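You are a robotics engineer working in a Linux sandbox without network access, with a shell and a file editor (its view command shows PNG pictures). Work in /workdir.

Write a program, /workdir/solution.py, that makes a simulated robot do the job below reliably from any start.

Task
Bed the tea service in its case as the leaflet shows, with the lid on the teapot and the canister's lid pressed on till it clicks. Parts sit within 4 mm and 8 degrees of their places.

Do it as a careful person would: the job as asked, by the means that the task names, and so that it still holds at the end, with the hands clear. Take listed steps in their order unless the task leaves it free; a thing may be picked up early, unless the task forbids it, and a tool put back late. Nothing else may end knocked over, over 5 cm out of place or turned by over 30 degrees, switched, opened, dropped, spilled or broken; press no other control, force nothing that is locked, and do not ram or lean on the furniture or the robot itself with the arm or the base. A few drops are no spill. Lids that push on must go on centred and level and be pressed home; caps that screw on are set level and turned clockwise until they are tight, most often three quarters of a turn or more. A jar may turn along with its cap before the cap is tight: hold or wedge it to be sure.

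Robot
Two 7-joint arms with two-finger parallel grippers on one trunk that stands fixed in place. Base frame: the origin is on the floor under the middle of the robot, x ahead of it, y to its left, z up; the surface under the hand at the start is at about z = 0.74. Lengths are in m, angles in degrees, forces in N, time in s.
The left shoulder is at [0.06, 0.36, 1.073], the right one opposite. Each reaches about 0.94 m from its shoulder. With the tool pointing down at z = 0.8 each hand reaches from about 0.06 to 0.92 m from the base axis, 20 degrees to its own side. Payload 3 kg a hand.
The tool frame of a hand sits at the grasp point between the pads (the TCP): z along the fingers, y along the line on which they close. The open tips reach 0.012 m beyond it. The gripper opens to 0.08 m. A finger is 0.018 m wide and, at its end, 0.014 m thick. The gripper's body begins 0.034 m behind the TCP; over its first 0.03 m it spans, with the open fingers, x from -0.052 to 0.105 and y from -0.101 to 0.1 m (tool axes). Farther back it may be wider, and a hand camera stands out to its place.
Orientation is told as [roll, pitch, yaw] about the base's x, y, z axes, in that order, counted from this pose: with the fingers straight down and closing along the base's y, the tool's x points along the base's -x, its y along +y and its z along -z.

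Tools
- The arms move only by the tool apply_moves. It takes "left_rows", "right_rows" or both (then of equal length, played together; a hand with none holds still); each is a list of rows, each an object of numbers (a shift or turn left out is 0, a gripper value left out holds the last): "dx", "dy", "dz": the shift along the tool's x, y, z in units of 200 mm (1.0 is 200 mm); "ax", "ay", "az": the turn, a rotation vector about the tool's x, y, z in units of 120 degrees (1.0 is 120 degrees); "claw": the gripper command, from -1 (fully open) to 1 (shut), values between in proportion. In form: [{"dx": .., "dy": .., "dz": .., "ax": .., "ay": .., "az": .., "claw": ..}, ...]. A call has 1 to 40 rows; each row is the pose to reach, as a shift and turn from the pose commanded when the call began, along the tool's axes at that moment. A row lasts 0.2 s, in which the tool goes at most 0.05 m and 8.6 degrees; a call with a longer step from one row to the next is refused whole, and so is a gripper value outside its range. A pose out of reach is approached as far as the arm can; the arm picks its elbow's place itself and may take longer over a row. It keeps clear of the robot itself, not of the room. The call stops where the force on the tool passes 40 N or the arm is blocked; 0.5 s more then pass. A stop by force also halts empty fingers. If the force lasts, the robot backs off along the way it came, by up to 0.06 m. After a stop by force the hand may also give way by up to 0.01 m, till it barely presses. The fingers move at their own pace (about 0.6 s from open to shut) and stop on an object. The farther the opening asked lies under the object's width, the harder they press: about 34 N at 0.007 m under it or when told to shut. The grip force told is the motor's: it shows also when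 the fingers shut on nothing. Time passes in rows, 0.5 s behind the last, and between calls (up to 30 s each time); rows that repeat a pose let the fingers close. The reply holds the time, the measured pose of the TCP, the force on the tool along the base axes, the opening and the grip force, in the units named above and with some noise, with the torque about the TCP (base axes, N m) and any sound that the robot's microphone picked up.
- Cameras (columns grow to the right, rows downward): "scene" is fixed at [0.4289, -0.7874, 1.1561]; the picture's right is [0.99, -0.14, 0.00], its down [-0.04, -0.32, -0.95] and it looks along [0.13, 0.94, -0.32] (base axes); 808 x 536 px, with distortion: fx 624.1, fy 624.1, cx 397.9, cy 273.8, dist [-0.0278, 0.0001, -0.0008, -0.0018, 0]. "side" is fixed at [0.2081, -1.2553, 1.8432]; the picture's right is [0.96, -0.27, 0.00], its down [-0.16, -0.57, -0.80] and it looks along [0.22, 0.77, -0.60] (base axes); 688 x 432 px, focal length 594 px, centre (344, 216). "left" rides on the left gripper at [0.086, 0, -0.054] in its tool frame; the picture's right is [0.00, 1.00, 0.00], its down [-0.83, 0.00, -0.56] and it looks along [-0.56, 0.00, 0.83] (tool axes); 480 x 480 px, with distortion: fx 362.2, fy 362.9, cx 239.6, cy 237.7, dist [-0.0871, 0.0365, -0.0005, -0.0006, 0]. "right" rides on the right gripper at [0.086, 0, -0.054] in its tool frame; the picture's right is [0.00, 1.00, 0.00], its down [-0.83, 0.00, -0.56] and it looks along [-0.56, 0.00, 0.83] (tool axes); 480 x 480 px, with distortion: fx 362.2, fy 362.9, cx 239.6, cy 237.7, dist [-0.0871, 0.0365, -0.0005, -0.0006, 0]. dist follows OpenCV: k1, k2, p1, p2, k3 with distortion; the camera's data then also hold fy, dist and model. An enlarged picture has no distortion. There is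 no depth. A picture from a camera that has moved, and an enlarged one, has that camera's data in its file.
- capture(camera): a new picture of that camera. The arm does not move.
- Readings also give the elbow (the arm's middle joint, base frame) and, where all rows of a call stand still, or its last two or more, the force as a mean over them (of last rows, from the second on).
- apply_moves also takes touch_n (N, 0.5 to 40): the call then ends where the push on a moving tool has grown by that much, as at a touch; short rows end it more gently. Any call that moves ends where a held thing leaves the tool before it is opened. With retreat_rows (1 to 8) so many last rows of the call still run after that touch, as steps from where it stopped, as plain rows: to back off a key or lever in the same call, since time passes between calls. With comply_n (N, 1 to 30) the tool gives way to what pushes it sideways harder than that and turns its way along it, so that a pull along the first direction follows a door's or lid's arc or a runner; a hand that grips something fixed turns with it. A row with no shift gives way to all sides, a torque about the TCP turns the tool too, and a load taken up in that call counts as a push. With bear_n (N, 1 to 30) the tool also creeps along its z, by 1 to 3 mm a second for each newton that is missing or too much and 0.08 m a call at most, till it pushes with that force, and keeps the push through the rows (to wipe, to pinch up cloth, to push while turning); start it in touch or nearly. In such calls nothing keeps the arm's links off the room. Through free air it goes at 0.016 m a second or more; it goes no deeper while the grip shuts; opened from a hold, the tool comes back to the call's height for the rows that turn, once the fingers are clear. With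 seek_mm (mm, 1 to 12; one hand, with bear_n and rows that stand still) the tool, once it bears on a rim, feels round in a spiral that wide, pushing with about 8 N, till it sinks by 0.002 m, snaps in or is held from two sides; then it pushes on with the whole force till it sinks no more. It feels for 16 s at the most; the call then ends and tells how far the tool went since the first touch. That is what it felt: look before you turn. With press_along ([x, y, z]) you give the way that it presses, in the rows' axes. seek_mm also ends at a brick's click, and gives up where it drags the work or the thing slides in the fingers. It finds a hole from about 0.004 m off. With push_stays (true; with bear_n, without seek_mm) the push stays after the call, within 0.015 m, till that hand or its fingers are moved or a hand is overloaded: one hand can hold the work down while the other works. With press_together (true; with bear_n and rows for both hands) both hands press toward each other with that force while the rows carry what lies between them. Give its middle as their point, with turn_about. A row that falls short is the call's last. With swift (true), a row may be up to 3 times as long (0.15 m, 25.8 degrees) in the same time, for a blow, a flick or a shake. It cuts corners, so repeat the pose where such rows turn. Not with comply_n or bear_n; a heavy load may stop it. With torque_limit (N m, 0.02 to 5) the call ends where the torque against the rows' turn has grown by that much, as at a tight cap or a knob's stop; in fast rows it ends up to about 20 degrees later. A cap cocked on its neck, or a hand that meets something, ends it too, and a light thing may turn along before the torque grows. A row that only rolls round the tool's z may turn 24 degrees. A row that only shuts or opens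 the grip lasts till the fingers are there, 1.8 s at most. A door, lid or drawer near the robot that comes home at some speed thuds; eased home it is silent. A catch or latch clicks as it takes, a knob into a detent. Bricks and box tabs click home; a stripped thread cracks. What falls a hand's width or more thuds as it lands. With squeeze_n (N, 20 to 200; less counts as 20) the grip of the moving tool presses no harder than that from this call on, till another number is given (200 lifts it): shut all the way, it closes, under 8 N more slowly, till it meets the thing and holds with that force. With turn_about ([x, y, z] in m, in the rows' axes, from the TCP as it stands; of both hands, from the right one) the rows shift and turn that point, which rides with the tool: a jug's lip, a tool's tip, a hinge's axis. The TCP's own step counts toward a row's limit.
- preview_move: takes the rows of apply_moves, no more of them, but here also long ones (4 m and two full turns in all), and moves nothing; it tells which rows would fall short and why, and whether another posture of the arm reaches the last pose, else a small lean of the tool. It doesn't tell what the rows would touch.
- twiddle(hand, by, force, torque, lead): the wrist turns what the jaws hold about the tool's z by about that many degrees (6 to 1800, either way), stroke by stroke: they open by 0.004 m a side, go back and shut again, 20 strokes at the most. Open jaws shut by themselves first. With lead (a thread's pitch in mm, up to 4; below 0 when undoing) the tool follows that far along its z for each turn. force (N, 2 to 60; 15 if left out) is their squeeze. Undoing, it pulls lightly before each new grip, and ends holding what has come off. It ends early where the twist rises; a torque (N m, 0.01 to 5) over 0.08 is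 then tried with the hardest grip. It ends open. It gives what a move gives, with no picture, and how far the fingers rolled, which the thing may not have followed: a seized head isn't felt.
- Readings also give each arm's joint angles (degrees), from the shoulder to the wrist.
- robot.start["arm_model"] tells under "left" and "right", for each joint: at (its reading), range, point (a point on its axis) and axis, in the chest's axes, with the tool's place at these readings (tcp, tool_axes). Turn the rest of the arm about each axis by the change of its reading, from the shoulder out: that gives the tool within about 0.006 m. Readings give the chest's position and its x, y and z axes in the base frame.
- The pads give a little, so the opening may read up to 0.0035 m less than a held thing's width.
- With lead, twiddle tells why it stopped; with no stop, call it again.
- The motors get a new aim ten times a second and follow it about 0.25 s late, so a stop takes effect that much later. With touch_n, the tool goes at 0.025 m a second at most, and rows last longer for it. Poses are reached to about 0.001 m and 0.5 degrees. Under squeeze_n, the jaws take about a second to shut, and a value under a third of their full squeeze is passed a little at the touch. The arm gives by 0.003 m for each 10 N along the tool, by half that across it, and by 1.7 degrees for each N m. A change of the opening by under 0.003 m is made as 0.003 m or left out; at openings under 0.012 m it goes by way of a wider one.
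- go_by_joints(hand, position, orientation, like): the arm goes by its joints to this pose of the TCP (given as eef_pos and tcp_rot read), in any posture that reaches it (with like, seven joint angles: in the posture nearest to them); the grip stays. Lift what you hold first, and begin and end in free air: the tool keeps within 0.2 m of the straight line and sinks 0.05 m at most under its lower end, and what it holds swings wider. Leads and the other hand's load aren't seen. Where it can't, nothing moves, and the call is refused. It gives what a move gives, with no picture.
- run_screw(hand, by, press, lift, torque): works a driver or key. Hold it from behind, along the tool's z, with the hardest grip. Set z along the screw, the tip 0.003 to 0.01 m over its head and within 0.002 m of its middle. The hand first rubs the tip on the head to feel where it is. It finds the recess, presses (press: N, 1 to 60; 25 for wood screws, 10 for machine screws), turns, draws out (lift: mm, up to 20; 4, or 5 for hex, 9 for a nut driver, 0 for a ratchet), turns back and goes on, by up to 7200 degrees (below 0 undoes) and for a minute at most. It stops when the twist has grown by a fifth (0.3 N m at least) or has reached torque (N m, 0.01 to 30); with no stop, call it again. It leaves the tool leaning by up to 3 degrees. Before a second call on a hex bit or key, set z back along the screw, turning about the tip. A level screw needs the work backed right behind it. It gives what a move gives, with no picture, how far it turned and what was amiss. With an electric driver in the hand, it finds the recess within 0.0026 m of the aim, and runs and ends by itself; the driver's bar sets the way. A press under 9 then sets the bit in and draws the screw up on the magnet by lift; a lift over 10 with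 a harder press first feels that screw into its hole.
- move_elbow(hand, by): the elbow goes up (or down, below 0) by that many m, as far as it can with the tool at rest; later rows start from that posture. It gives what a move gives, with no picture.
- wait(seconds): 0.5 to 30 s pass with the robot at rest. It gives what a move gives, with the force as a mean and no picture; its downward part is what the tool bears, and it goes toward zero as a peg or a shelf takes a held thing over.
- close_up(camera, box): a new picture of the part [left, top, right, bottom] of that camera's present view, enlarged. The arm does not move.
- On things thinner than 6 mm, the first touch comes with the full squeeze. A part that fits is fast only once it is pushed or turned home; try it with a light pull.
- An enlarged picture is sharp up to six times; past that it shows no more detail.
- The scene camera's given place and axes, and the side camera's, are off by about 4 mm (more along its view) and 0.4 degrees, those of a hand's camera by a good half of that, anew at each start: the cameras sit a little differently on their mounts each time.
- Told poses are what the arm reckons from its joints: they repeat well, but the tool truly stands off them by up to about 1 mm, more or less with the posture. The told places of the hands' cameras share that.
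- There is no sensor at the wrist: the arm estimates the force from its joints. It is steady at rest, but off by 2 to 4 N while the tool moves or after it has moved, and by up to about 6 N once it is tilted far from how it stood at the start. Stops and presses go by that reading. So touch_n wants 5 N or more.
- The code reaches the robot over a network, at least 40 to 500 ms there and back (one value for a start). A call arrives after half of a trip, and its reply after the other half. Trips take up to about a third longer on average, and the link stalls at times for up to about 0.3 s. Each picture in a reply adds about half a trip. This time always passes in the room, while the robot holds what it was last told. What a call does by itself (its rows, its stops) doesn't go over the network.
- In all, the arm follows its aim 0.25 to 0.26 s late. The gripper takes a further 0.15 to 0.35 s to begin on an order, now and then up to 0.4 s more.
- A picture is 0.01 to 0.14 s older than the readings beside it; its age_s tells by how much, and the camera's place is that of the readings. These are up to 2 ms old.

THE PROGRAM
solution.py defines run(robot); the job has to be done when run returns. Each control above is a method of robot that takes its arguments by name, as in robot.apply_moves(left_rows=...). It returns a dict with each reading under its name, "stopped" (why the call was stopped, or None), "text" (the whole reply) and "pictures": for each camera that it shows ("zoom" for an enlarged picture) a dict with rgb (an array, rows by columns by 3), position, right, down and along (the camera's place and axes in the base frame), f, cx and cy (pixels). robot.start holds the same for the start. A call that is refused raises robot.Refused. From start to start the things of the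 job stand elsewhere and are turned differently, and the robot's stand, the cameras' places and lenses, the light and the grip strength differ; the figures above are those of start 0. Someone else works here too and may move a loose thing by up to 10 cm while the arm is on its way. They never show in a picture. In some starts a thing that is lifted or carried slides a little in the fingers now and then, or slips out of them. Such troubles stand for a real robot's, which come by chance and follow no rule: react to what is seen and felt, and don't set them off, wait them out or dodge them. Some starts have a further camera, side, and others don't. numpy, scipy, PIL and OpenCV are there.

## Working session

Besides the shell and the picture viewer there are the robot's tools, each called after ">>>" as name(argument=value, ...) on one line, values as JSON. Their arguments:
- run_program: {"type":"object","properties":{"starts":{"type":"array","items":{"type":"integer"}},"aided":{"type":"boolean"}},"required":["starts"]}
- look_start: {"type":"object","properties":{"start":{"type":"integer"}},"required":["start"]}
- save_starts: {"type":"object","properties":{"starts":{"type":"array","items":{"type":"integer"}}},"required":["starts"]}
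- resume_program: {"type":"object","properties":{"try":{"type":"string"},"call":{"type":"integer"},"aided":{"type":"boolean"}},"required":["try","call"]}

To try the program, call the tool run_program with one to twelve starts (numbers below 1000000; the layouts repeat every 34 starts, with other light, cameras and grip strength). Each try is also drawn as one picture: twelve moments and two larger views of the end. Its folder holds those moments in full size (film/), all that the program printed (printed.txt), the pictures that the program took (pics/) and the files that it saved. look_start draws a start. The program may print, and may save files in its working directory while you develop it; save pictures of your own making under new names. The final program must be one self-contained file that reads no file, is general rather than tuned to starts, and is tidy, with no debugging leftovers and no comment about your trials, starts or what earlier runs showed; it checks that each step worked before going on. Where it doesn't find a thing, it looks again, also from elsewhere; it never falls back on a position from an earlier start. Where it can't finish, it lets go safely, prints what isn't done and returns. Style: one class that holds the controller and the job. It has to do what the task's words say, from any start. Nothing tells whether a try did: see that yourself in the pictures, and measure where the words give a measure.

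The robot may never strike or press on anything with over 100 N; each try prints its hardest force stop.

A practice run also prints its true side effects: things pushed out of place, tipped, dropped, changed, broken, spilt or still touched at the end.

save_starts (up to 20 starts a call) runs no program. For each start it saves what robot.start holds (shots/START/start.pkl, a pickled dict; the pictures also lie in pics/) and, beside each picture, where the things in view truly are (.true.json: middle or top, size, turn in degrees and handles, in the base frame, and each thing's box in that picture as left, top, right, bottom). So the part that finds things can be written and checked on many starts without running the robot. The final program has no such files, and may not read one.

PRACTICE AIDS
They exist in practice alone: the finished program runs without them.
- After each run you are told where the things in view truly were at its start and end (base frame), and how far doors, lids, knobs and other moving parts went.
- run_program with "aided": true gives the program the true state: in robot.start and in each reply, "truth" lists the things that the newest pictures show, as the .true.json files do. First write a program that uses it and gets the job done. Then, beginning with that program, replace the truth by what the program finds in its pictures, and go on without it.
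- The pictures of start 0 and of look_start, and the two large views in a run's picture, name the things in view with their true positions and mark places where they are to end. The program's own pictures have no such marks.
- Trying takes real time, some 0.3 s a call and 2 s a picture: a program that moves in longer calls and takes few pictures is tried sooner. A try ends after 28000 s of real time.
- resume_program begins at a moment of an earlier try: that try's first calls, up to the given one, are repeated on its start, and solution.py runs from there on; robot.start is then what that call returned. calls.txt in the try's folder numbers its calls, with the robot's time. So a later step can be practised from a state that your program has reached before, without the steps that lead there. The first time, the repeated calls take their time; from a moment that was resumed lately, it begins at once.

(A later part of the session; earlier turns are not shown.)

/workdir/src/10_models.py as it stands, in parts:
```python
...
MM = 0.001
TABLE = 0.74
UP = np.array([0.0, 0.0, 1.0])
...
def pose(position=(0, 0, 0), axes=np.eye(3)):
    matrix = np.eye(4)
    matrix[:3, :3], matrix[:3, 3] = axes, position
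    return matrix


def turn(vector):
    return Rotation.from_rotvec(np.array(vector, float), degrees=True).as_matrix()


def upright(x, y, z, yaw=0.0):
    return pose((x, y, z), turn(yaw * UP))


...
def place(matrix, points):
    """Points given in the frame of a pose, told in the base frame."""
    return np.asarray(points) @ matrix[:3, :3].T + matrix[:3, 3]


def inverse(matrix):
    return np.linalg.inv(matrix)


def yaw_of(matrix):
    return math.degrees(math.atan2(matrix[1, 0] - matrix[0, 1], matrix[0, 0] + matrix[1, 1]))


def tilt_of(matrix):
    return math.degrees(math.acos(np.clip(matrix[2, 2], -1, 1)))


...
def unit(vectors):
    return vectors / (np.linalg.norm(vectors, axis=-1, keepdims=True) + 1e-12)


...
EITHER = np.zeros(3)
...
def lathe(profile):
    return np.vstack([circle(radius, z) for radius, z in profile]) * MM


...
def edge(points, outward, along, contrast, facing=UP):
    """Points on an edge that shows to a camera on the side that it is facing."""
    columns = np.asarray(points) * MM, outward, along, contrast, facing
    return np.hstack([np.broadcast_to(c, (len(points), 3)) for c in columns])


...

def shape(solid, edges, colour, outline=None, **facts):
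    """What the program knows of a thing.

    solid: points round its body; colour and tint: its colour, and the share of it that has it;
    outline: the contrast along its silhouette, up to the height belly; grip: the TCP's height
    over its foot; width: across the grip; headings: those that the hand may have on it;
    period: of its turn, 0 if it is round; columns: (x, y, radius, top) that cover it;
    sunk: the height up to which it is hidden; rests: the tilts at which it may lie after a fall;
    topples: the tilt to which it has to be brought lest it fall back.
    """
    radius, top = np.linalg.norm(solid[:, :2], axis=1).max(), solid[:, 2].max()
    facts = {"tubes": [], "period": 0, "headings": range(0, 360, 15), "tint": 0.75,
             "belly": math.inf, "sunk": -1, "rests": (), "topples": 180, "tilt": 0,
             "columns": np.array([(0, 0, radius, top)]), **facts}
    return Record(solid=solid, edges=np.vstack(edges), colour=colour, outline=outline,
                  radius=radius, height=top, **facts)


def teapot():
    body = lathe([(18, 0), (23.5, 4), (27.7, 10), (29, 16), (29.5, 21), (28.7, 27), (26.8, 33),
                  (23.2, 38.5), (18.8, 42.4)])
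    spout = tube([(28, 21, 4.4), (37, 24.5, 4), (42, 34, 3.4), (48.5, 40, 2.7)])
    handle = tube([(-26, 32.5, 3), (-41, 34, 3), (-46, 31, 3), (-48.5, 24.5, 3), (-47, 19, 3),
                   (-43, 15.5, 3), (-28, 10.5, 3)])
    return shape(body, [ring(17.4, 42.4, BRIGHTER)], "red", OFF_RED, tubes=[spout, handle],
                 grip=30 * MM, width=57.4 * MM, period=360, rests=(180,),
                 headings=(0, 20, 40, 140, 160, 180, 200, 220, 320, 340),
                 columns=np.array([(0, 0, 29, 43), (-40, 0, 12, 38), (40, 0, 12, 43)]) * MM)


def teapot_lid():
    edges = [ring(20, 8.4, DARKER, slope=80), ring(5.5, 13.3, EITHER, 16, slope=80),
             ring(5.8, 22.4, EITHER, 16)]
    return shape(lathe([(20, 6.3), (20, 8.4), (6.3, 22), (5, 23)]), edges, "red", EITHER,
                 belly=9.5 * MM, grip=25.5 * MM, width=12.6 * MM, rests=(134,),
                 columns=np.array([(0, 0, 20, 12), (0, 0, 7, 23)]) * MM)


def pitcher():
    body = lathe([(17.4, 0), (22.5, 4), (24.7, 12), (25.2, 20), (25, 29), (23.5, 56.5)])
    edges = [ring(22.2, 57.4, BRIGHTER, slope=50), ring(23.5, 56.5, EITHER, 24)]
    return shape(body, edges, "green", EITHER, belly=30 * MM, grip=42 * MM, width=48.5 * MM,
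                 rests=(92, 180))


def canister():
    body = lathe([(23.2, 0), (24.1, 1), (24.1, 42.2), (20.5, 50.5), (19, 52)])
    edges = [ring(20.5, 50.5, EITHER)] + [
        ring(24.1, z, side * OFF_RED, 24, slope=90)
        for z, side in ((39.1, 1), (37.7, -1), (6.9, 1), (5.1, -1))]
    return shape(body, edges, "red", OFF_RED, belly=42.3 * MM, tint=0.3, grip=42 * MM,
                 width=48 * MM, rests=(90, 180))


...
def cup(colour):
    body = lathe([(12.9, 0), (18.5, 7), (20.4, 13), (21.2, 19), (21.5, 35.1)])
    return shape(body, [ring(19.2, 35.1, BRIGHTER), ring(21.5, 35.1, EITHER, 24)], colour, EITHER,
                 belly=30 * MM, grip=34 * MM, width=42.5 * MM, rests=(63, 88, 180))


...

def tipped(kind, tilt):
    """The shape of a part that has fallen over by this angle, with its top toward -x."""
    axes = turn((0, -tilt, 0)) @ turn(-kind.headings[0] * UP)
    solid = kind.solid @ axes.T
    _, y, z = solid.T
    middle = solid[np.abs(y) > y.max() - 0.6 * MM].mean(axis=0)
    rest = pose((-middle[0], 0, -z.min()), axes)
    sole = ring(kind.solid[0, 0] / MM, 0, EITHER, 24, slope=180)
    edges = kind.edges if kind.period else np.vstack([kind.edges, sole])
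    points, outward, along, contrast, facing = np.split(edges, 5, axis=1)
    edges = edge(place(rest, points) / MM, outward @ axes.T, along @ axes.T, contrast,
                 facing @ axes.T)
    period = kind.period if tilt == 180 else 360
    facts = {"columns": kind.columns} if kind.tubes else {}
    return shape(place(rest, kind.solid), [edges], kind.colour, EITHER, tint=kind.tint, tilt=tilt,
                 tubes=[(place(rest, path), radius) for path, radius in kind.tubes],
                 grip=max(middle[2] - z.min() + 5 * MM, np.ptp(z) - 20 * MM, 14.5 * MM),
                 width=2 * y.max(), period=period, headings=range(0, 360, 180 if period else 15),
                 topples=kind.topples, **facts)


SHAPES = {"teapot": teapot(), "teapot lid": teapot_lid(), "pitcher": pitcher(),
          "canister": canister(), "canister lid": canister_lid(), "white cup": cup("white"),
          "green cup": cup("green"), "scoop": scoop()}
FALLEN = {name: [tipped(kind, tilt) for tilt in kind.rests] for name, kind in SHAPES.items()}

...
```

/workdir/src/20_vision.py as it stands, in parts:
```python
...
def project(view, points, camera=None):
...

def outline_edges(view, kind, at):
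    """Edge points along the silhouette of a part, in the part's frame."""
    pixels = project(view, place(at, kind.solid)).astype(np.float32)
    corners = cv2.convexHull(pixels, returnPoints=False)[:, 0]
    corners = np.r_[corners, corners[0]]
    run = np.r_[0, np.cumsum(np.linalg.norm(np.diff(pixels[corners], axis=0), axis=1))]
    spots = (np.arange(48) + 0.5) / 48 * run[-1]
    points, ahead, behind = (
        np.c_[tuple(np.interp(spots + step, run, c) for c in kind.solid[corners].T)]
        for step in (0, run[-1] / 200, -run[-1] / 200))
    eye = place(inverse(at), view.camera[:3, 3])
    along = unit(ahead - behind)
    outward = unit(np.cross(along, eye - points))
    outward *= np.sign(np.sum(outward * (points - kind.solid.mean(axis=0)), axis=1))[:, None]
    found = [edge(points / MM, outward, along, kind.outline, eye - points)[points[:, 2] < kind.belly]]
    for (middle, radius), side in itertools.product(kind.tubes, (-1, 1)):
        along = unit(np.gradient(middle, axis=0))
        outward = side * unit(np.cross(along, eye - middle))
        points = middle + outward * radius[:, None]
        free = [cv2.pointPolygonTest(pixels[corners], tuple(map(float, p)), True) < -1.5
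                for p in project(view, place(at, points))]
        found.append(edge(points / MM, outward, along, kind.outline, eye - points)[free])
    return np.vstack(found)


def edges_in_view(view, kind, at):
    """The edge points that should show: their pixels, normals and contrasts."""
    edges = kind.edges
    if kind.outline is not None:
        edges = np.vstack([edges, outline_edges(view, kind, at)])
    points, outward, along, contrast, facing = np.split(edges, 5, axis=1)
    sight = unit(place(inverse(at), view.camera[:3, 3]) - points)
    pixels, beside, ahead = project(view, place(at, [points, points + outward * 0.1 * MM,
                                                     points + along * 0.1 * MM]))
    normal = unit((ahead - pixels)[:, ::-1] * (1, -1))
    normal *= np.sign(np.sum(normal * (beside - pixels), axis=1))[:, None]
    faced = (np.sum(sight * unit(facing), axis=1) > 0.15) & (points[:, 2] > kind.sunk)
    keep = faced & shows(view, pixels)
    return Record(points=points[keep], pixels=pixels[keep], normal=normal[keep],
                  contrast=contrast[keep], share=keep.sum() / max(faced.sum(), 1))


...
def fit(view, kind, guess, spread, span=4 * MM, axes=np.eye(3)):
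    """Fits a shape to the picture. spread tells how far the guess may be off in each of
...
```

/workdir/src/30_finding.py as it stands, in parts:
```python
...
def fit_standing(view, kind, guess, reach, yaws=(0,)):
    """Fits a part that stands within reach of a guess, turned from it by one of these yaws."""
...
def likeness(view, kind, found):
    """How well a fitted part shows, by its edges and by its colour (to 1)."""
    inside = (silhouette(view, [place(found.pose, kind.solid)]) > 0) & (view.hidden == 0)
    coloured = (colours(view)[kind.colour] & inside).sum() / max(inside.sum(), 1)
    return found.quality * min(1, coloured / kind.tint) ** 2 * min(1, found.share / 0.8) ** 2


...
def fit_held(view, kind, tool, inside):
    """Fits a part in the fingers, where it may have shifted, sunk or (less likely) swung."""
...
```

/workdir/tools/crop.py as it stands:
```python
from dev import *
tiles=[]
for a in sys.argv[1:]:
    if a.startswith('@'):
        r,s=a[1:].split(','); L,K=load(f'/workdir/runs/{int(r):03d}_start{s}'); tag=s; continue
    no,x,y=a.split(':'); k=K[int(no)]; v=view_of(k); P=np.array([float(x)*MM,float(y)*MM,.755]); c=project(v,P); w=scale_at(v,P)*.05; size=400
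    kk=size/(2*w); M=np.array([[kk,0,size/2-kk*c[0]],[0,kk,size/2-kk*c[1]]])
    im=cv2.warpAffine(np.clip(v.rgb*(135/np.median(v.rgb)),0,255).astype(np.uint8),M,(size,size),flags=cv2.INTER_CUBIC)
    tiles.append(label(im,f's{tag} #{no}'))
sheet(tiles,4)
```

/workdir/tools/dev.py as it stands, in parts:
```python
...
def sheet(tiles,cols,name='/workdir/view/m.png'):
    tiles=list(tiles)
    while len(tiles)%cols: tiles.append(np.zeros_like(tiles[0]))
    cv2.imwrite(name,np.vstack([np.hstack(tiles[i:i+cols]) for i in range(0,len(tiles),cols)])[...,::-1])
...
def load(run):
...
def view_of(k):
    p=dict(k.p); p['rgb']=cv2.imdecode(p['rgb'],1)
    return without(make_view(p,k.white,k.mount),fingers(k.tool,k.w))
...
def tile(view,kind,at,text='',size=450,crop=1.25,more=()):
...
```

View /workdir/view/m.png

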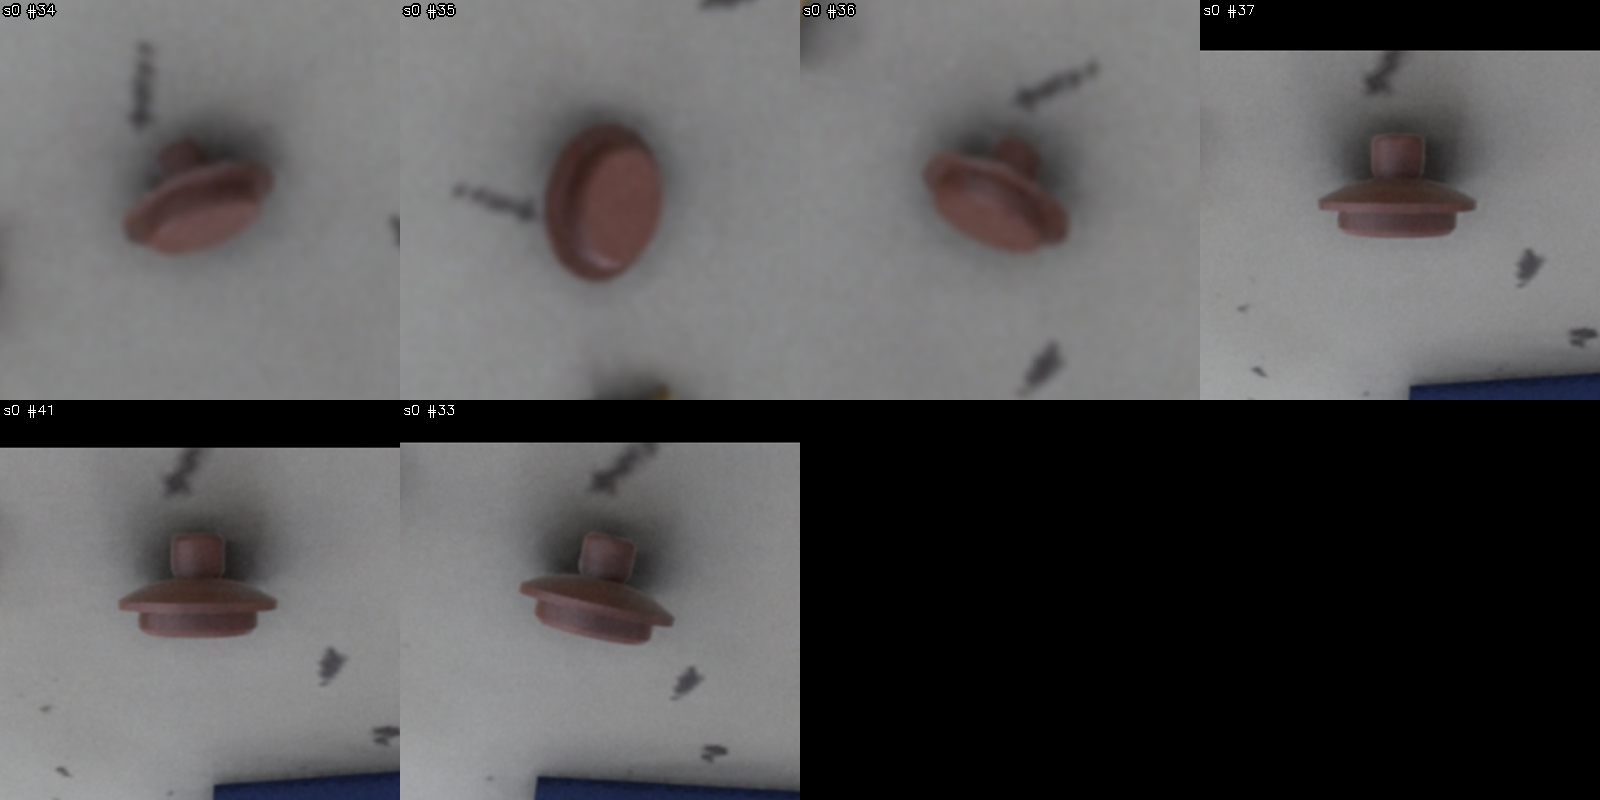

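```bash
cd /workdir/tools; python crop.py @16,31 13:536:396 14:536:396 15:536:396 28:536:396 29:536:394 30:536:394 31:536:394 32:536:394; cat t_fall2.py dev.py; python - <<'E'
import json,glob
f=sorted(glob.glob('/workdir/shots/0/**/*.true.json',recursive=True))[0]
for t in json.load(open(f)) if isinstance(json.load(open(f)),list) else json.load(open(f)).get('things',[]): print(t)
E
```

```text
from dev import *
def best(r,s,nos,name,x,y):
    L,K=load(f'/workdir/runs/{r:03d}_start{s}'); V=[view_of(K[n]) for n in nos]
    P=[p for v in V for p in spot_parts(v,name,[SHAPES[name]]+FALLEN[name]) if p.score>.3 and np.hypot(*(p.pose[:2,3]*1000-(x,y)))<35]
    for p in P: p.ev=agreement(V,p)
    B={}
    for p in sorted(P,key=lambda p:-p.ev): B.setdefault(p.kind.tilt,p)
    print(r,s,name,[(t,round(float(p.score),2),round(float(p.ev)),round(yaw_of(p.pose))) for t,p in B.items()])
if __name__=='__main__':
    best(13,51,(65,66,67),'green cup',820,-128); best(12,10,(58,59,60),'green cup',791,-112)
    best(14,0,(14,15,16),'green cup',555,275); best(14,0,(21,22,23),'white cup',630,337); best(14,0,(30,31,32),'white cup',631,335)
    best(14,0,(46,),'canister lid',585,462); best(14,0,(52,),'canister lid',536,438); best(14,25,(27,),'canister lid',621,264); best(14,25,(32,33,34),'canister lid',580,301)
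    best(14,0,(42,),'canister lid',636,436); best(14,25,(23,),'canister lid',757,455)
    best(14,0,(62,63,64),'teapot lid',367,-165); best(14,0,(57,),'scoop',537,-236); best(14,25,(49,50,51),'teapot',662,441); best(14,25,(46,),'teapot',575,416)
    best(14,25,(17,),'pitcher',616,-114); best(14,25,(20,21,22),'canister',370,-88);best(14,25,(11,),'green cup',579,-304);best(14,25,(14,),'white cup',433,363)
    for r,s,no,n in((14,0,34,'pitcher'),(14,0,39,'canister'),(14,25,13,'white cup'),(14,25,16,'pitcher'),(14,25,19,'canister')):
        L,K=load(f'/workdir/runs/{r:03d}_start{s}'); g=K[no-1].fits[0].pose; g=upright(*g[:2,3],TABLE); v=view_of(K[no]); f=fit_standing(v,SHAPES[n],g,5*MM)
        print(n,round(f.quality,2),round(f.share,2),round(likeness(v,SHAPES[n],f),2),np.round((f.pose-g)[:2,3]*1000,1))
    for e in L:
        if e[0]=='play' and e[1]=='right' and abs(to_polar('right',e[3])[1]+42)<.5: print(e[5]['right_joint angles'])
import glob,pickle,sys,numpy as np,cv2
sys.path.insert(0,'/workdir/tools')
exec(''.join(open(f).read() for f in sorted(glob.glob('/workdir/src/*.py'))))
def overlay(view,items,crop=None,k=3,size=None):
    im=np.clip(view.rgb*(150/np.median(view.rgb)),0,255).astype(np.uint8); im[view.hidden>0]//=2
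    im=cv2.resize(im,None,fx=k,fy=k,interpolation=cv2.INTER_CUBIC); allp=[]
    for kind,at in items:
        e=edges_in_view(view,kind,at)
        if not len(e.points): continue
        sc=scale_at(view,place(at,kind.grip*UP)); fine=max(.5*MM*sc,1); o,s=seek_edges(view,e,2*fine); allp.append(e.pixels)
        for p,oo,ss in zip(e.pixels,o,s):
            c=(0,255,0) if abs(oo)<fine and ss>.04 else (255,255,0) if abs(oo)<fine and ss>.02 else (255,0,255)
            cv2.circle(im,tuple(int(round(v)) for v in (p+.5)*k-.5),max(1,k//2),c,-1)
    if crop and allp:
        P=np.vstack(allp); c=(P.min(0)+P.max(0))/2; w=min(239,np.ptp(P,axis=0).max()*.5*crop); c=np.clip(c,w,480-w)
        a=((c-w)*k).astype(int); b=((c+w)*k).astype(int); im=im[a[1]:b[1],a[0]:b[0]]
    if size: im=cv2.resize(im,(size,size),interpolation=cv2.INTER_AREA)
    return np.ascontiguousarray(im)
def label(im,t):
    for i,l in enumerate(t.split('\n')): cv2.putText(im,l,(3,14+14*i),0,.45,(0,0,0),3); cv2.putText(im,l,(3,14+14*i),0,.45,(255,255,255),1)
    return im
def sheet(tiles,cols,name='/workdir/view/m.png'):
    tiles=list(tiles)
    while len(tiles)%cols: tiles.append(np.zeros_like(tiles[0]))
    cv2.imwrite(name,np.vstack([np.hstack(tiles[i:i+cols]) for i in range(0,len(tiles),cols)])[...,::-1])
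def R0pose(last,h): return pose(last[h+'_eef_pos'],Rotation.from_euler('xyz',last[h+'_tcp_rot'],degrees=True).as_matrix()@np.diag([-1.,1,-1]))
def fingers_dev(T,w):
    out=[]
    for s in(-1,1):
        y=w/2/MM
        out+=[place(T,block((-9.5,9.5),(s*(y-.5),s*(y+15)),(-9,12.5))),place(T,np.vstack([block((-10,10),(s*(y+6),s*(y+15)),(-6,)),block((-11,11),(s*(y+11),s*(y+28)),(-30,-45))]))]
    return out
def load(run):
    d=glob.glob(f'/workdir/runs/{run:03d}_*')[0] if isinstance(run,int) else run
    L=pickle.load(open(d+'/log.pkl','rb')); looks={}; 
    for e in L:
        if e[0]=='look':
            _,no,hand,p,white,mount,tool,w,truth,t=e
            looks[no]=Record(no=no,hand=hand,p=p,white=white,mount=mount,tool=tool,w=w,truth=truth,t=t,fits=[],ctx=ctx)
        elif e[0]=='fit' and e[1] in looks: looks[e[1]].fits.append(Record(name=e[2],guess=e[3],pose=e[4],q=e[5],spread=e[6]))
        elif e[0]=='enter' and e[1]!='play': ctx=e[1]
        elif not looks: ctx=''
    return L,looks
def view_of(k):
    p=dict(k.p); p['rgb']=cv2.imdecode(p['rgb'],1)
    return without(make_view(p,k.white,k.mount),fingers(k.tool,k.w))
def KIND(n): return CASE if n=='case' else SHAPES[n] if '@' not in n else tipped(SHAPES[n.split('@')[0]],int(n.split('@')[1]))
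def tile(view,kind,at,text='',size=450,crop=1.25,more=()):
    P=project(view,np.vstack(solids_of(kind,at))); c=(P.min(0)+P.max(0))/2; w=min(300,np.ptp(P,axis=0).max()*.5*crop)
    k=size/(2*w); M=np.array([[k,0,size/2-k*c[0]],[0,k,size/2-k*c[1]]])
    rgb=view.rgb*(135/np.median(view.rgb)); rgb[view.hidden>0]*=.6
    im=cv2.warpAffine(np.clip(rgb,0,255).astype(np.uint8),M,(size,size),flags=cv2.INTER_CUBIC)
    for kind,at in [(kind,at),*more]:
      e=edges_in_view(view,kind,at)
      if len(e.points):
        fine=max(.5*MM*scale_at(view,place(at,kind.grip*UP)),1); o,s=seek_edges(view,e,2*fine)
        for p,oo,ss in zip(e.pixels,o,s):
            col=(0,255,0) if abs(oo)<fine and ss>.04 else (255,255,0) if abs(oo)<fine and ss>.02 else (255,0,255)
            cv2.circle(im,tuple(int(round(v*16)) for v in M@np.r_[p,1]),24,col,-1,cv2.LINE_AA,4)
    return label(im,text)
{'name': 'tea service case', 'centre': [0.458, 0.08, 0.756], 'size': [0.29, 0.18, 0.033], 'yaw': 73.0, 'tilt': 0, 'foot_top_z': [0.74, 0.773], 'box': [-9, 30, 169, 251]}
{'name': 'clay teapot', 'centre': [0.419, 0.336, 0.762], 'size': [0.102, 0.057, 0.043], 'yaw': -88.0, 'tilt': 0, 'foot_top_z': [0.74, 0.783], 'box': [208, 59, 322, 128]}
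{'name': 'clay teapot lid', 'centre': [0.471, -0.158, 0.751], 'size': [0.04, 0.04, 0.023], 'yaw': -59.0, 'tilt': 0, 'foot_top_z': [0.74, 0.763]}
{'name': 'celadon pitcher', 'centre': [0.735, -0.142, 0.768], 'size': [0.05, 0.049, 0.056], 'yaw': 77.0, 'tilt': 0, 'foot_top_z': [0.74, 0.796]}
{'name': 'tasting cup', 'centre': [0.828, 0.361, 0.758], 'size': [0.043, 0.042, 0.035], 'yaw': 142.0, 'tilt': 0, 'foot_top_z': [0.74, 0.775], 'box': [258, 355, 286, 388]}
{'name': 'tasting cup', 'centre': [0.628, 0.18, 0.758], 'size': [0.043, 0.042, 0.035], 'yaw': 79.0, 'tilt': 0, 'foot_top_z': [0.74, 0.775], 'box': [111, 253, 150, 293]}
{'name': 'tasting cup', 'centre': [0.685, -0.223, 0.758], 'size': [0.043, 0.042, 0.035], 'yaw': -157.0, 'tilt': 0, 'foot_top_z': [0.74, 0.775]}
{'name': 'tasting cup', 'centre': [0.657, 0.352, 0.758], 'size': [0.043, 0.042, 0.035], 'yaw': -123.0, 'tilt': 0, 'foot_top_z': [0.74, 0.775], 'box': [254, 271, 289, 310]}
{'name': 'sealed tea canister', 'centre': [0.704, 0.156, 0.766], 'size': [0.048, 0.048, 0.052], 'yaw': 38.0, 'tilt': 0, 'foot_top_z': [0.74, 0.792], 'box': [101, 292, 145, 343]}
{'name': 'bamboo scoop', 'centre': [0.576, -0.148, 0.748], 'size': [0.026, 0.08, 0.016], 'yaw': -31.0, 'tilt': 0, 'foot_top_z': [0.74, 0.756]}
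{'name': 'tea canister lid', 'centre': [0.636, 0.436, 0.746], 'size': [0.049, 0.049, 0.013], 'yaw': -113.0, 'tilt': 0, 'foot_top_z': [0.74, 0.753], 'box': [316, 251, 356, 286]}
```

View /workdir/view/m.png

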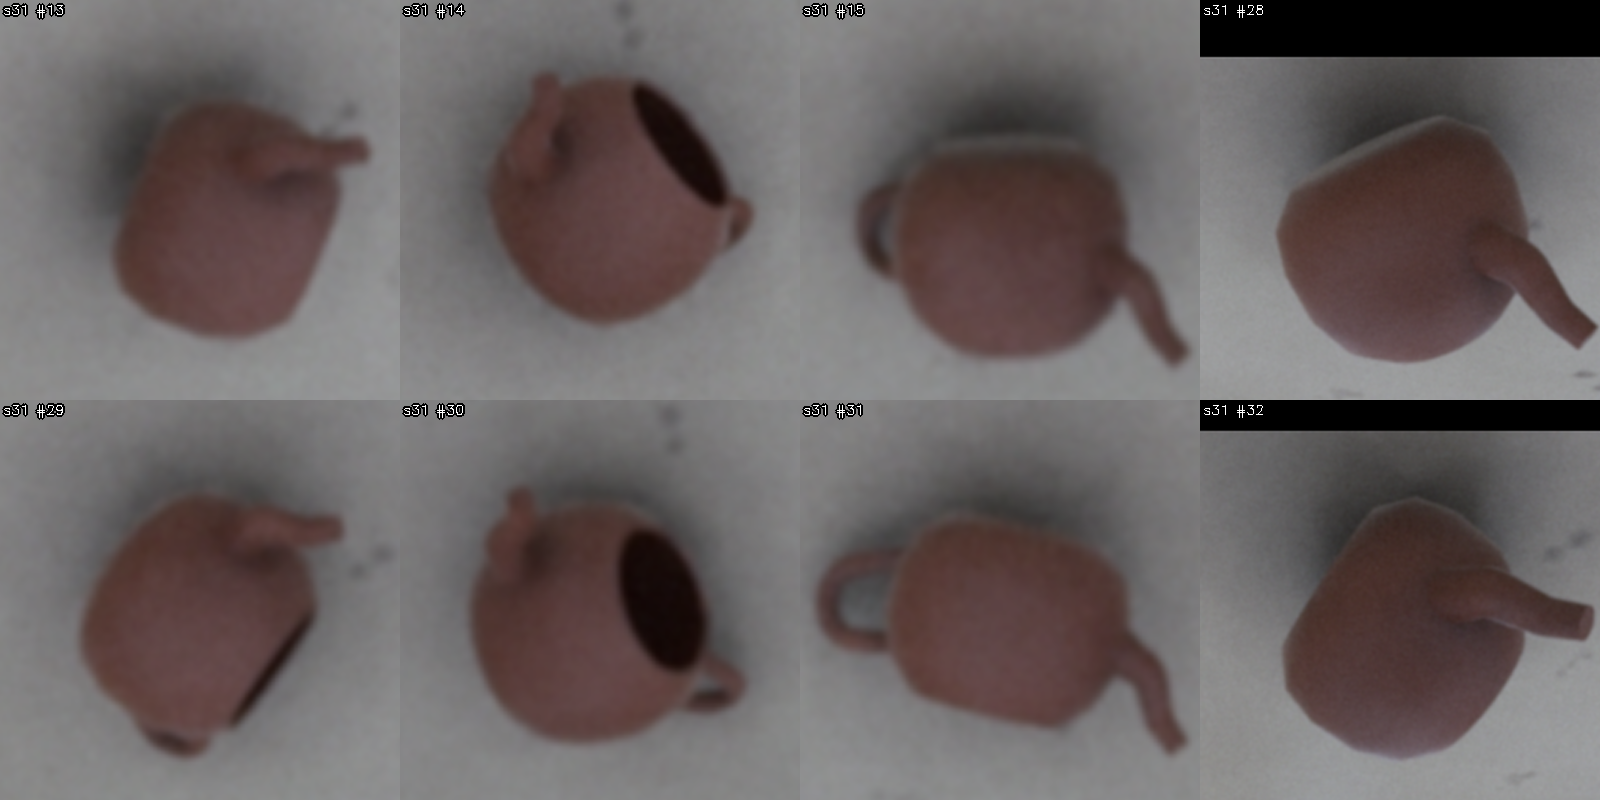

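```bash
cd /workdir; rm -rf /tmp/src_016; cp -r src /tmp/src_016; python - <<'E'
import re
p='src/10_models.py'; s=open(p).read()
old=s[s.index('def shape('):s.index('def teapot():')]
new='''def shape(solid, edges, colour, outline=None, **facts):
    """What the program knows of a thing.

    solid: points round its body; pieces: the convex bodies that it consists of; tubes: its limbs;
    colour and tint: its colour, and the share of it that has it; outline: the contrast along its
    silhouette, up to the height belly; grip: the TCP's height over its foot; width: across the
    grip; headings: those that the hand may have on it; period: of its turn, 0 if it is round;
    columns: (x, y, radius, top) that cover it; sunk: the height up to which it is hidden;
    rests: the tilts at which it may lie after a fall, each with its turn about its own axis;
    topples: the tilt to which it has to be brought lest it fall back.
    """
    radius, top = np.linalg.norm(solid[:, :2], axis=1).max(), solid[:, 2].max()
    facts = {"pieces": [solid], "tubes": [], "period": 0, "headings": range(0, 360, 15),
             "tint": 0.75, "belly": math.inf, "sunk": -1, "rests": (), "topples": 180, "tilt": 0,
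             "columns": np.array([(0, 0, radius, top)]), **facts}
    return Record(solid=solid, edges=np.vstack(edges), colour=colour, outline=outline,
                  height=top, **facts)


'''
s=s.replace(old,new)
s=s.replace("period=360, rests=(180,),","period=360,\n                 rests=((180, 0), (67, 55), (67, -55)),")
s=s.replace('''    return shape(lathe([(20, 6.3), (20, 8.4), (6.3, 22), (5, 23)]), edges, "red", EITHER,
                 belly=9.5 * MM, grip=25.5 * MM, width=12.6 * MM, rests=(134,),
''','''    pieces = [lathe([(14.8, 0), (14.8, 6.3)]), lathe([(20, 6.3), (20, 8.4), (13, 12), (6, 13.5)]),
              lathe([(6.3, 13.5), (6.3, 22), (5, 23)])]
    return shape(np.vstack(pieces), edges, "red", EITHER, pieces=pieces, belly=9.5 * MM,
                 grip=25.5 * MM, width=12.6 * MM, rests=((132, 0),),
''')
s=s.replace("rests=(92, 180)","rests=((92, 0), (180, 0))").replace("rests=(90, 180)","rests=((90, 0), (180, 0))").replace("rests=(63, 88, 180)","rests=((63, 0), (88, 0), (180, 0))").replace("rests=(180,),","rests=((180, -90),),")
s=s.replace("def tipped(kind, tilt):","def tipped(kind, tilt, spin):").replace("turn(-kind.headings[0] * UP)","turn(spin * UP)")
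s=s.replace("                 tubes=[(place(rest, path), radius)","                 pieces=[place(rest, piece) for piece in kind.pieces],\n                 tubes=[(place(rest, path), radius)")
s=s.replace("[tipped(kind, tilt) for tilt in kind.rests]","[tipped(kind, *rest) for rest in kind.rests]")
open(p,'w').write(s)
p='src/20_vision.py'; s=open(p).read()
old=s[s.index('def outline_edges('):s.index('def edges_in_view(')]
new='''def contour(pixels, solid):
    """Points along the silhouette of a convex body, and the way it runs there."""
    corners = cv2.convexHull(pixels, returnPoints=False)[:, 0]
    corners = np.r_[corners, corners[0]]
    run = np.r_[0, np.cumsum(np.linalg.norm(np.diff(pixels[corners], axis=0), axis=1))]
    spots = (np.arange(48) + 0.5) / 48 * run[-1]
    points, ahead, behind = (
        np.c_[tuple(np.interp(spots + step, run, c) for c in solid[corners].T)]
        for step in (0, run[-1] / 200, -run[-1] / 200))
    return points, unit(ahead - behind)


def outline_edges(view, kind, at):
    """Edge points along the silhouette of a part, in the part's frame."""
    eye, lines, hulls = place(inverse(at), view.camera[:3, 3]), [], []
    for piece in kind.pieces:
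        pixels = np.float32(project(view, place(at, piece)))
        points, along = contour(pixels, piece)
        outward = unit(np.cross(along, eye - points))
        outward *= np.sign(np.sum(outward * (points - piece.mean(axis=0)), axis=1))[:, None]
        lines.append((points, outward, along))
        hulls.append(cv2.convexHull(pixels))
    for (middle, radius), side in itertools.product(kind.tubes, (-1, 1)):
        along = unit(np.gradient(middle, axis=0))
        outward = side * unit(np.cross(along, eye - middle))
        lines.append((middle + outward * radius[:, None], outward, along))
    found = []
    for number, (points, outward, along) in enumerate(lines):
        free = points[:, 2] < kind.belly
        for hull in hulls[:number] + hulls[number + 1:]:
            free &= [cv2.pointPolygonTest(hull, tuple(map(float, pixel)), True) < -1.5
                     for pixel in project(view, place(at, points))]
        found.append(edge(points / MM, outward, along, kind.outline, eye - points)[free])
    return np.vstack(found)


'''
s=s.replace(old,new); open(p,'w').write(s)
E
grep -n "\.radius" src/*.py tools/*.py
cd tools; sed -i "s/^def KIND(n).*/def KIND(n): return CASE if n=='case' else SHAPES[n] if '@' not in n else min(FALLEN[n.split('@')[0]],key=lambda k:abs(k.tilt-int(n.split('@')[1])))/" dev.py
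cat > t_lid.py <<'E'
from dev import *
T=[]
for s,nos,(x,y,yaw) in((0,(23,24,25,33,35,37,41),(430,-200,54)),(32,(23,24,25,34,38),(318,-111,-85))):
    L,K=load(f'/workdir/runs/016_start{s}'); k=FALLEN['teapot lid'][0]
    for n in nos:
        v=view_of(K[n]); f=fit_standing(v,k,upright(x*MM,y*MM,TABLE,yaw),20*MM)
        T.append(tile(v,k,f.pose,f"s{s} #{n} q{f.quality:.2f} l{likeness(v,k,f):.2f}\n{np.round(f.pose[:2,3]*1000,1)} y{yaw_of(f.pose):.0f}",size=380))
sheet(T,4)
E
python t_lid.py
```

```text
(no output)
```

View /workdir/view/m.png

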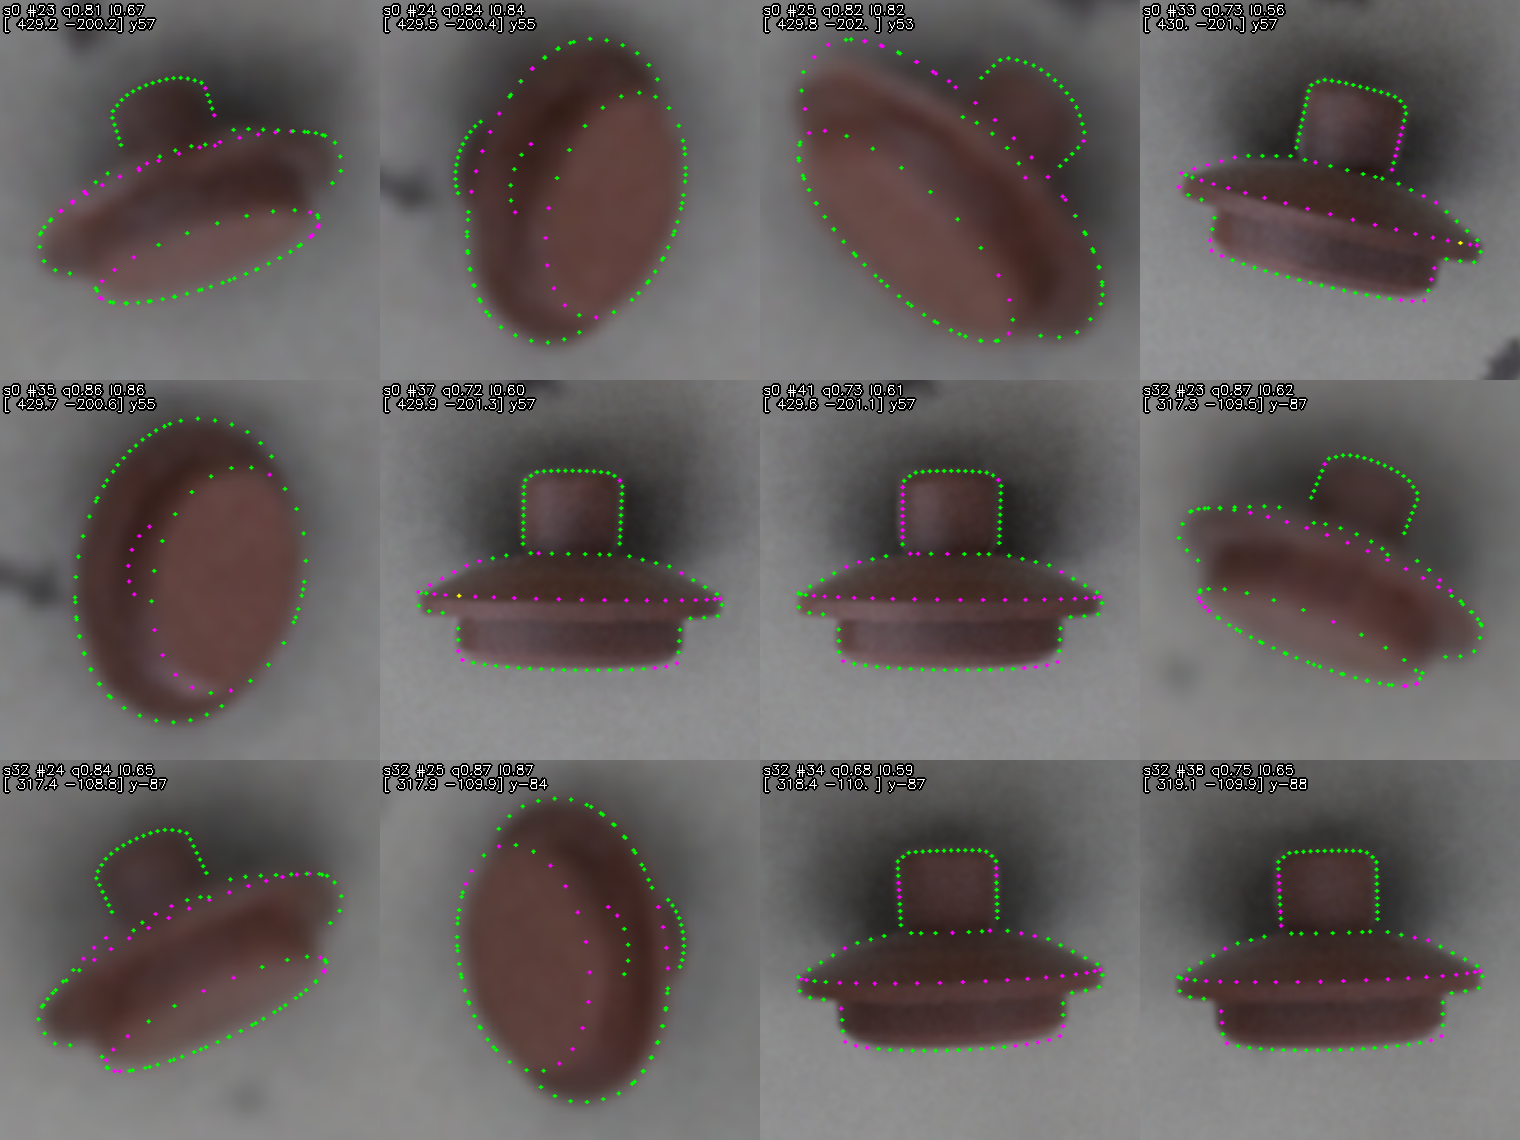

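```bash
cd /workdir/tools; cat > t_lid2.py <<'E'
from dev import *
import collections
R=collections.defaultdict(list); k=SHAPES['teapot lid']
for d in sorted(glob.glob('/workdir/runs/013_*')+glob.glob('/workdir/runs/015_*')):
    L,K=load(d)
    for n,l in K.items():
        F=[f for f in l.fits if f.name=='teapot lid']
        if not F or l.ctx not in('follow_part','follow_held','press_lid','insert','let_go','lift','open_fingers','move','set_fingers'): continue
        f=F[-1]; v=view_of(l)
        if f.spread=='held': g=fit_held(v,k,l.tool,inverse(l.tool)@f.guess); key='held'
        elif f.spread[0]==5: g=fit(v,k,f.guess,f.spread,3*MM); key='stand'
        else: g=fit(v,Record(**{**vars(k),'sunk':-19*MM}),f.guess,f.spread,3*MM); key='bed'
        R[key].append((f.q,g.quality,np.linalg.norm(place(g.pose,8*MM*UP)-place(f.pose,8*MM*UP))*1000))
for key,r in R.items():
    r=np.array(r); print(key,len(r),'old',r[:,0].mean().round(2),r[:,0].min().round(2),'new',r[:,1].mean().round(2),r[:,1].min().round(2),'shift',r[:,2].mean().round(2),r[:,2].max().round(2))
E
python t_lid2.py
cat > t_pot.py <<'E'
from dev import *
L,K=load('/workdir/runs/016_start31'); k=SHAPES['teapot']
for nos,c in(((13,14,15,28),(536,398)),((29,30,31,32),(536,394))):
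    V=[view_of(K[n]) for n in nos]; res=[]
    for spin in(-70,-55,-40,40,55,70,110,125,140,-110,-125,-140):
        kk=tipped(k,67,spin)
        f=[fit_standing(v,kk,upright(c[0]*MM,c[1]*MM,TABLE),15*MM,range(0,360,12)) for v in V]
        print(spin,[(round(g.quality,2),round(yaw_of(g.pose))) for g in f])
E
python t_pot.py
```

```text
stand 34 old 0.76 0.62 new 0.75 0.65 shift 0.06 0.2
held 50 old 0.65 0.56 new 0.61 0.52 shift 1.17 12.25
-70 [(0.47, -84), (0.69, -119), (0.58, 1), (0.31, -143)]
-55 [(0.92, -119), (0.96, -118), (0.9, -113), (0.76, -119)]
-40 [(0.77, -112), (0.94, -119), (0.83, -99), (0.63, -109)]
40 [(0.54, 131), (0.49, 69), (0.57, -142), (0.38, 144)]
55 [(0.54, 131), (0.37, 73), (0.53, -142), (0.36, 132)]
70 [(0.43, 131), (0.62, -119), (0.38, -157), (0.28, 109)]
110 [(0.53, -96), (0.68, -118), (0.41, -33), (0.39, -83)]
125 [(0.71, -111), (0.77, -119), (0.58, -99), (0.33, -159)]
140 [(0.42, -54), (0.71, -123), (0.7, -115), (0.56, -123)]
-110 [(0.34, 107), (0.6, -119), (0.46, -144), (0.38, 130)]
-125 [(0.54, 131), (0.62, -119), (0.53, -144), (0.43, 152)]
-140 [(0.41, 177), (0.44, 68), (0.48, -143), (0.37, 157)]
-70 [(0.69, -122), (0.72, -121), (0.83, -120), (0.52, -129)]
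-55 [(0.83, -118), (0.77, -123), (0.9, -121), (0.67, -120)]
-40 [(0.87, -121), (0.44, 136), (0.57, -106), (0.63, -120)]
40 [(0.44, 72), (0.49, 47), (0.66, -127), (0.42, 94)]
55 [(0.37, 71), (0.49, 47), (0.6, -120), (0.42, 94)]
70 [(0.44, 108), (0.58, -122), (0.46, -134), (0.34, 96)]
110 [(0.54, -128), (0.62, -124), (0.44, -135), (0.4, -112)]
125 [(0.7, -126), (0.65, -127), (0.37, -146), (0.31, -51)]
140 [(0.86, -120), (0.48, 118), (0.52, -151), (0.71, -120)]
-110 [(0.41, 60), (0.4, 1), (0.69, -119), (0.36, 95)]
-125 [(0.4, 74), (0.37, 46), (0.52, -115), (0.3, 63)]
-140 [(0.4, 72), (0.49, 47), (0.69, -128), (0.47, 132)]
```

```bash
cd /workdir/tools; cat > t_lid3.py <<'E'
from dev import *
k=SHAPES['teapot lid']; T=[]; out=[]
for d in sorted(glob.glob('/workdir/runs/013_*')+glob.glob('/workdir/runs/015_*')):
    L,K=load(d)
    for n,l in K.items():
        F=[f for f in l.fits if f.name=='teapot lid' and f.spread=='held']
        if not F: continue
        f=F[-1]; v=view_of(l); g=fit_held(v,k,l.tool,inverse(l.tool)@f.guess)
        t=[t for t in l.truth if t['name']=='clay teapot lid']
        e=lambda p: np.round((place(p,11.5*MM*UP)-t[0]['centre'])*1000,1) if t else None
        sh=np.linalg.norm(place(g.pose,8*MM*UP)-place(f.pose,8*MM*UP))*1000
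        out.append((sh,d[-11:],n,f,g,v,e(f.pose),e(g.pose)))
out.sort(key=lambda o:-o[0])
for sh,d,n,f,g,v,a,b in out[:10]: print(d,n,round(sh,1),round(f.q,2),round(g.quality,2),a,b,round(tilt_of(f.pose),1),round(tilt_of(g.pose),1))
for sh,d,n,f,g,v,a,b in out[:3]+out[-3:]: T+=[tile(v,k,f.pose,f'{d} {n} old',380,1.5),tile(v,k,g.pose,'new',380,1.5)]
sheet(T,4)
E
python t_lid3.py
```

```text
013_start25 21 12.3 0.61 0.61 [ 0.3  0.3 -0.4] [ 7.6 -8.2  3.2] 0.2 10.7
013_start25 22 11.6 0.63 0.64 [ 0.4 -0.3 -0.1] [  0.6   5.4 -10.5] 0.2 8.3
015_start32 57 9.8 0.59 0.56 None None 0.3 10.4
013_start48 23 8.1 0.63 0.58 [ 1.   4.2 -5.5] [-0.8 -1.7 -0.2] 0.5 0.4
013_start30 24 7.4 0.65 0.65 [-0.9 -0.  -0.1] [-0.9  2.6 -7.1] 0.1 7.3
013_start48 24 1.8 0.57 0.59 [ 1.1  3.8 -5.2] [ 0.7  2.  -5.2] 0.1 0.1
013_start24 19 1.7 0.6 0.62 [ 0.3  0.8 -0.8] [-0.6  0.3 -0.2] 0.1 8.2
013_start27 19 1.2 0.57 0.56 [ 0.1 -0.6 -0.5] [-0.2 -0.1 -0.3] 0.1 9.6
013_start25 20 0.8 0.56 0.55 [ 0.5  0.7 -0.3] [ 0.3  0.9 -1. ] 0.1 9.7
013_start48 20 0.4 0.6 0.54 [ 0.3 -0.1  0.2] [ 0.4  0.2 -0.1] 0.1 0.1
```

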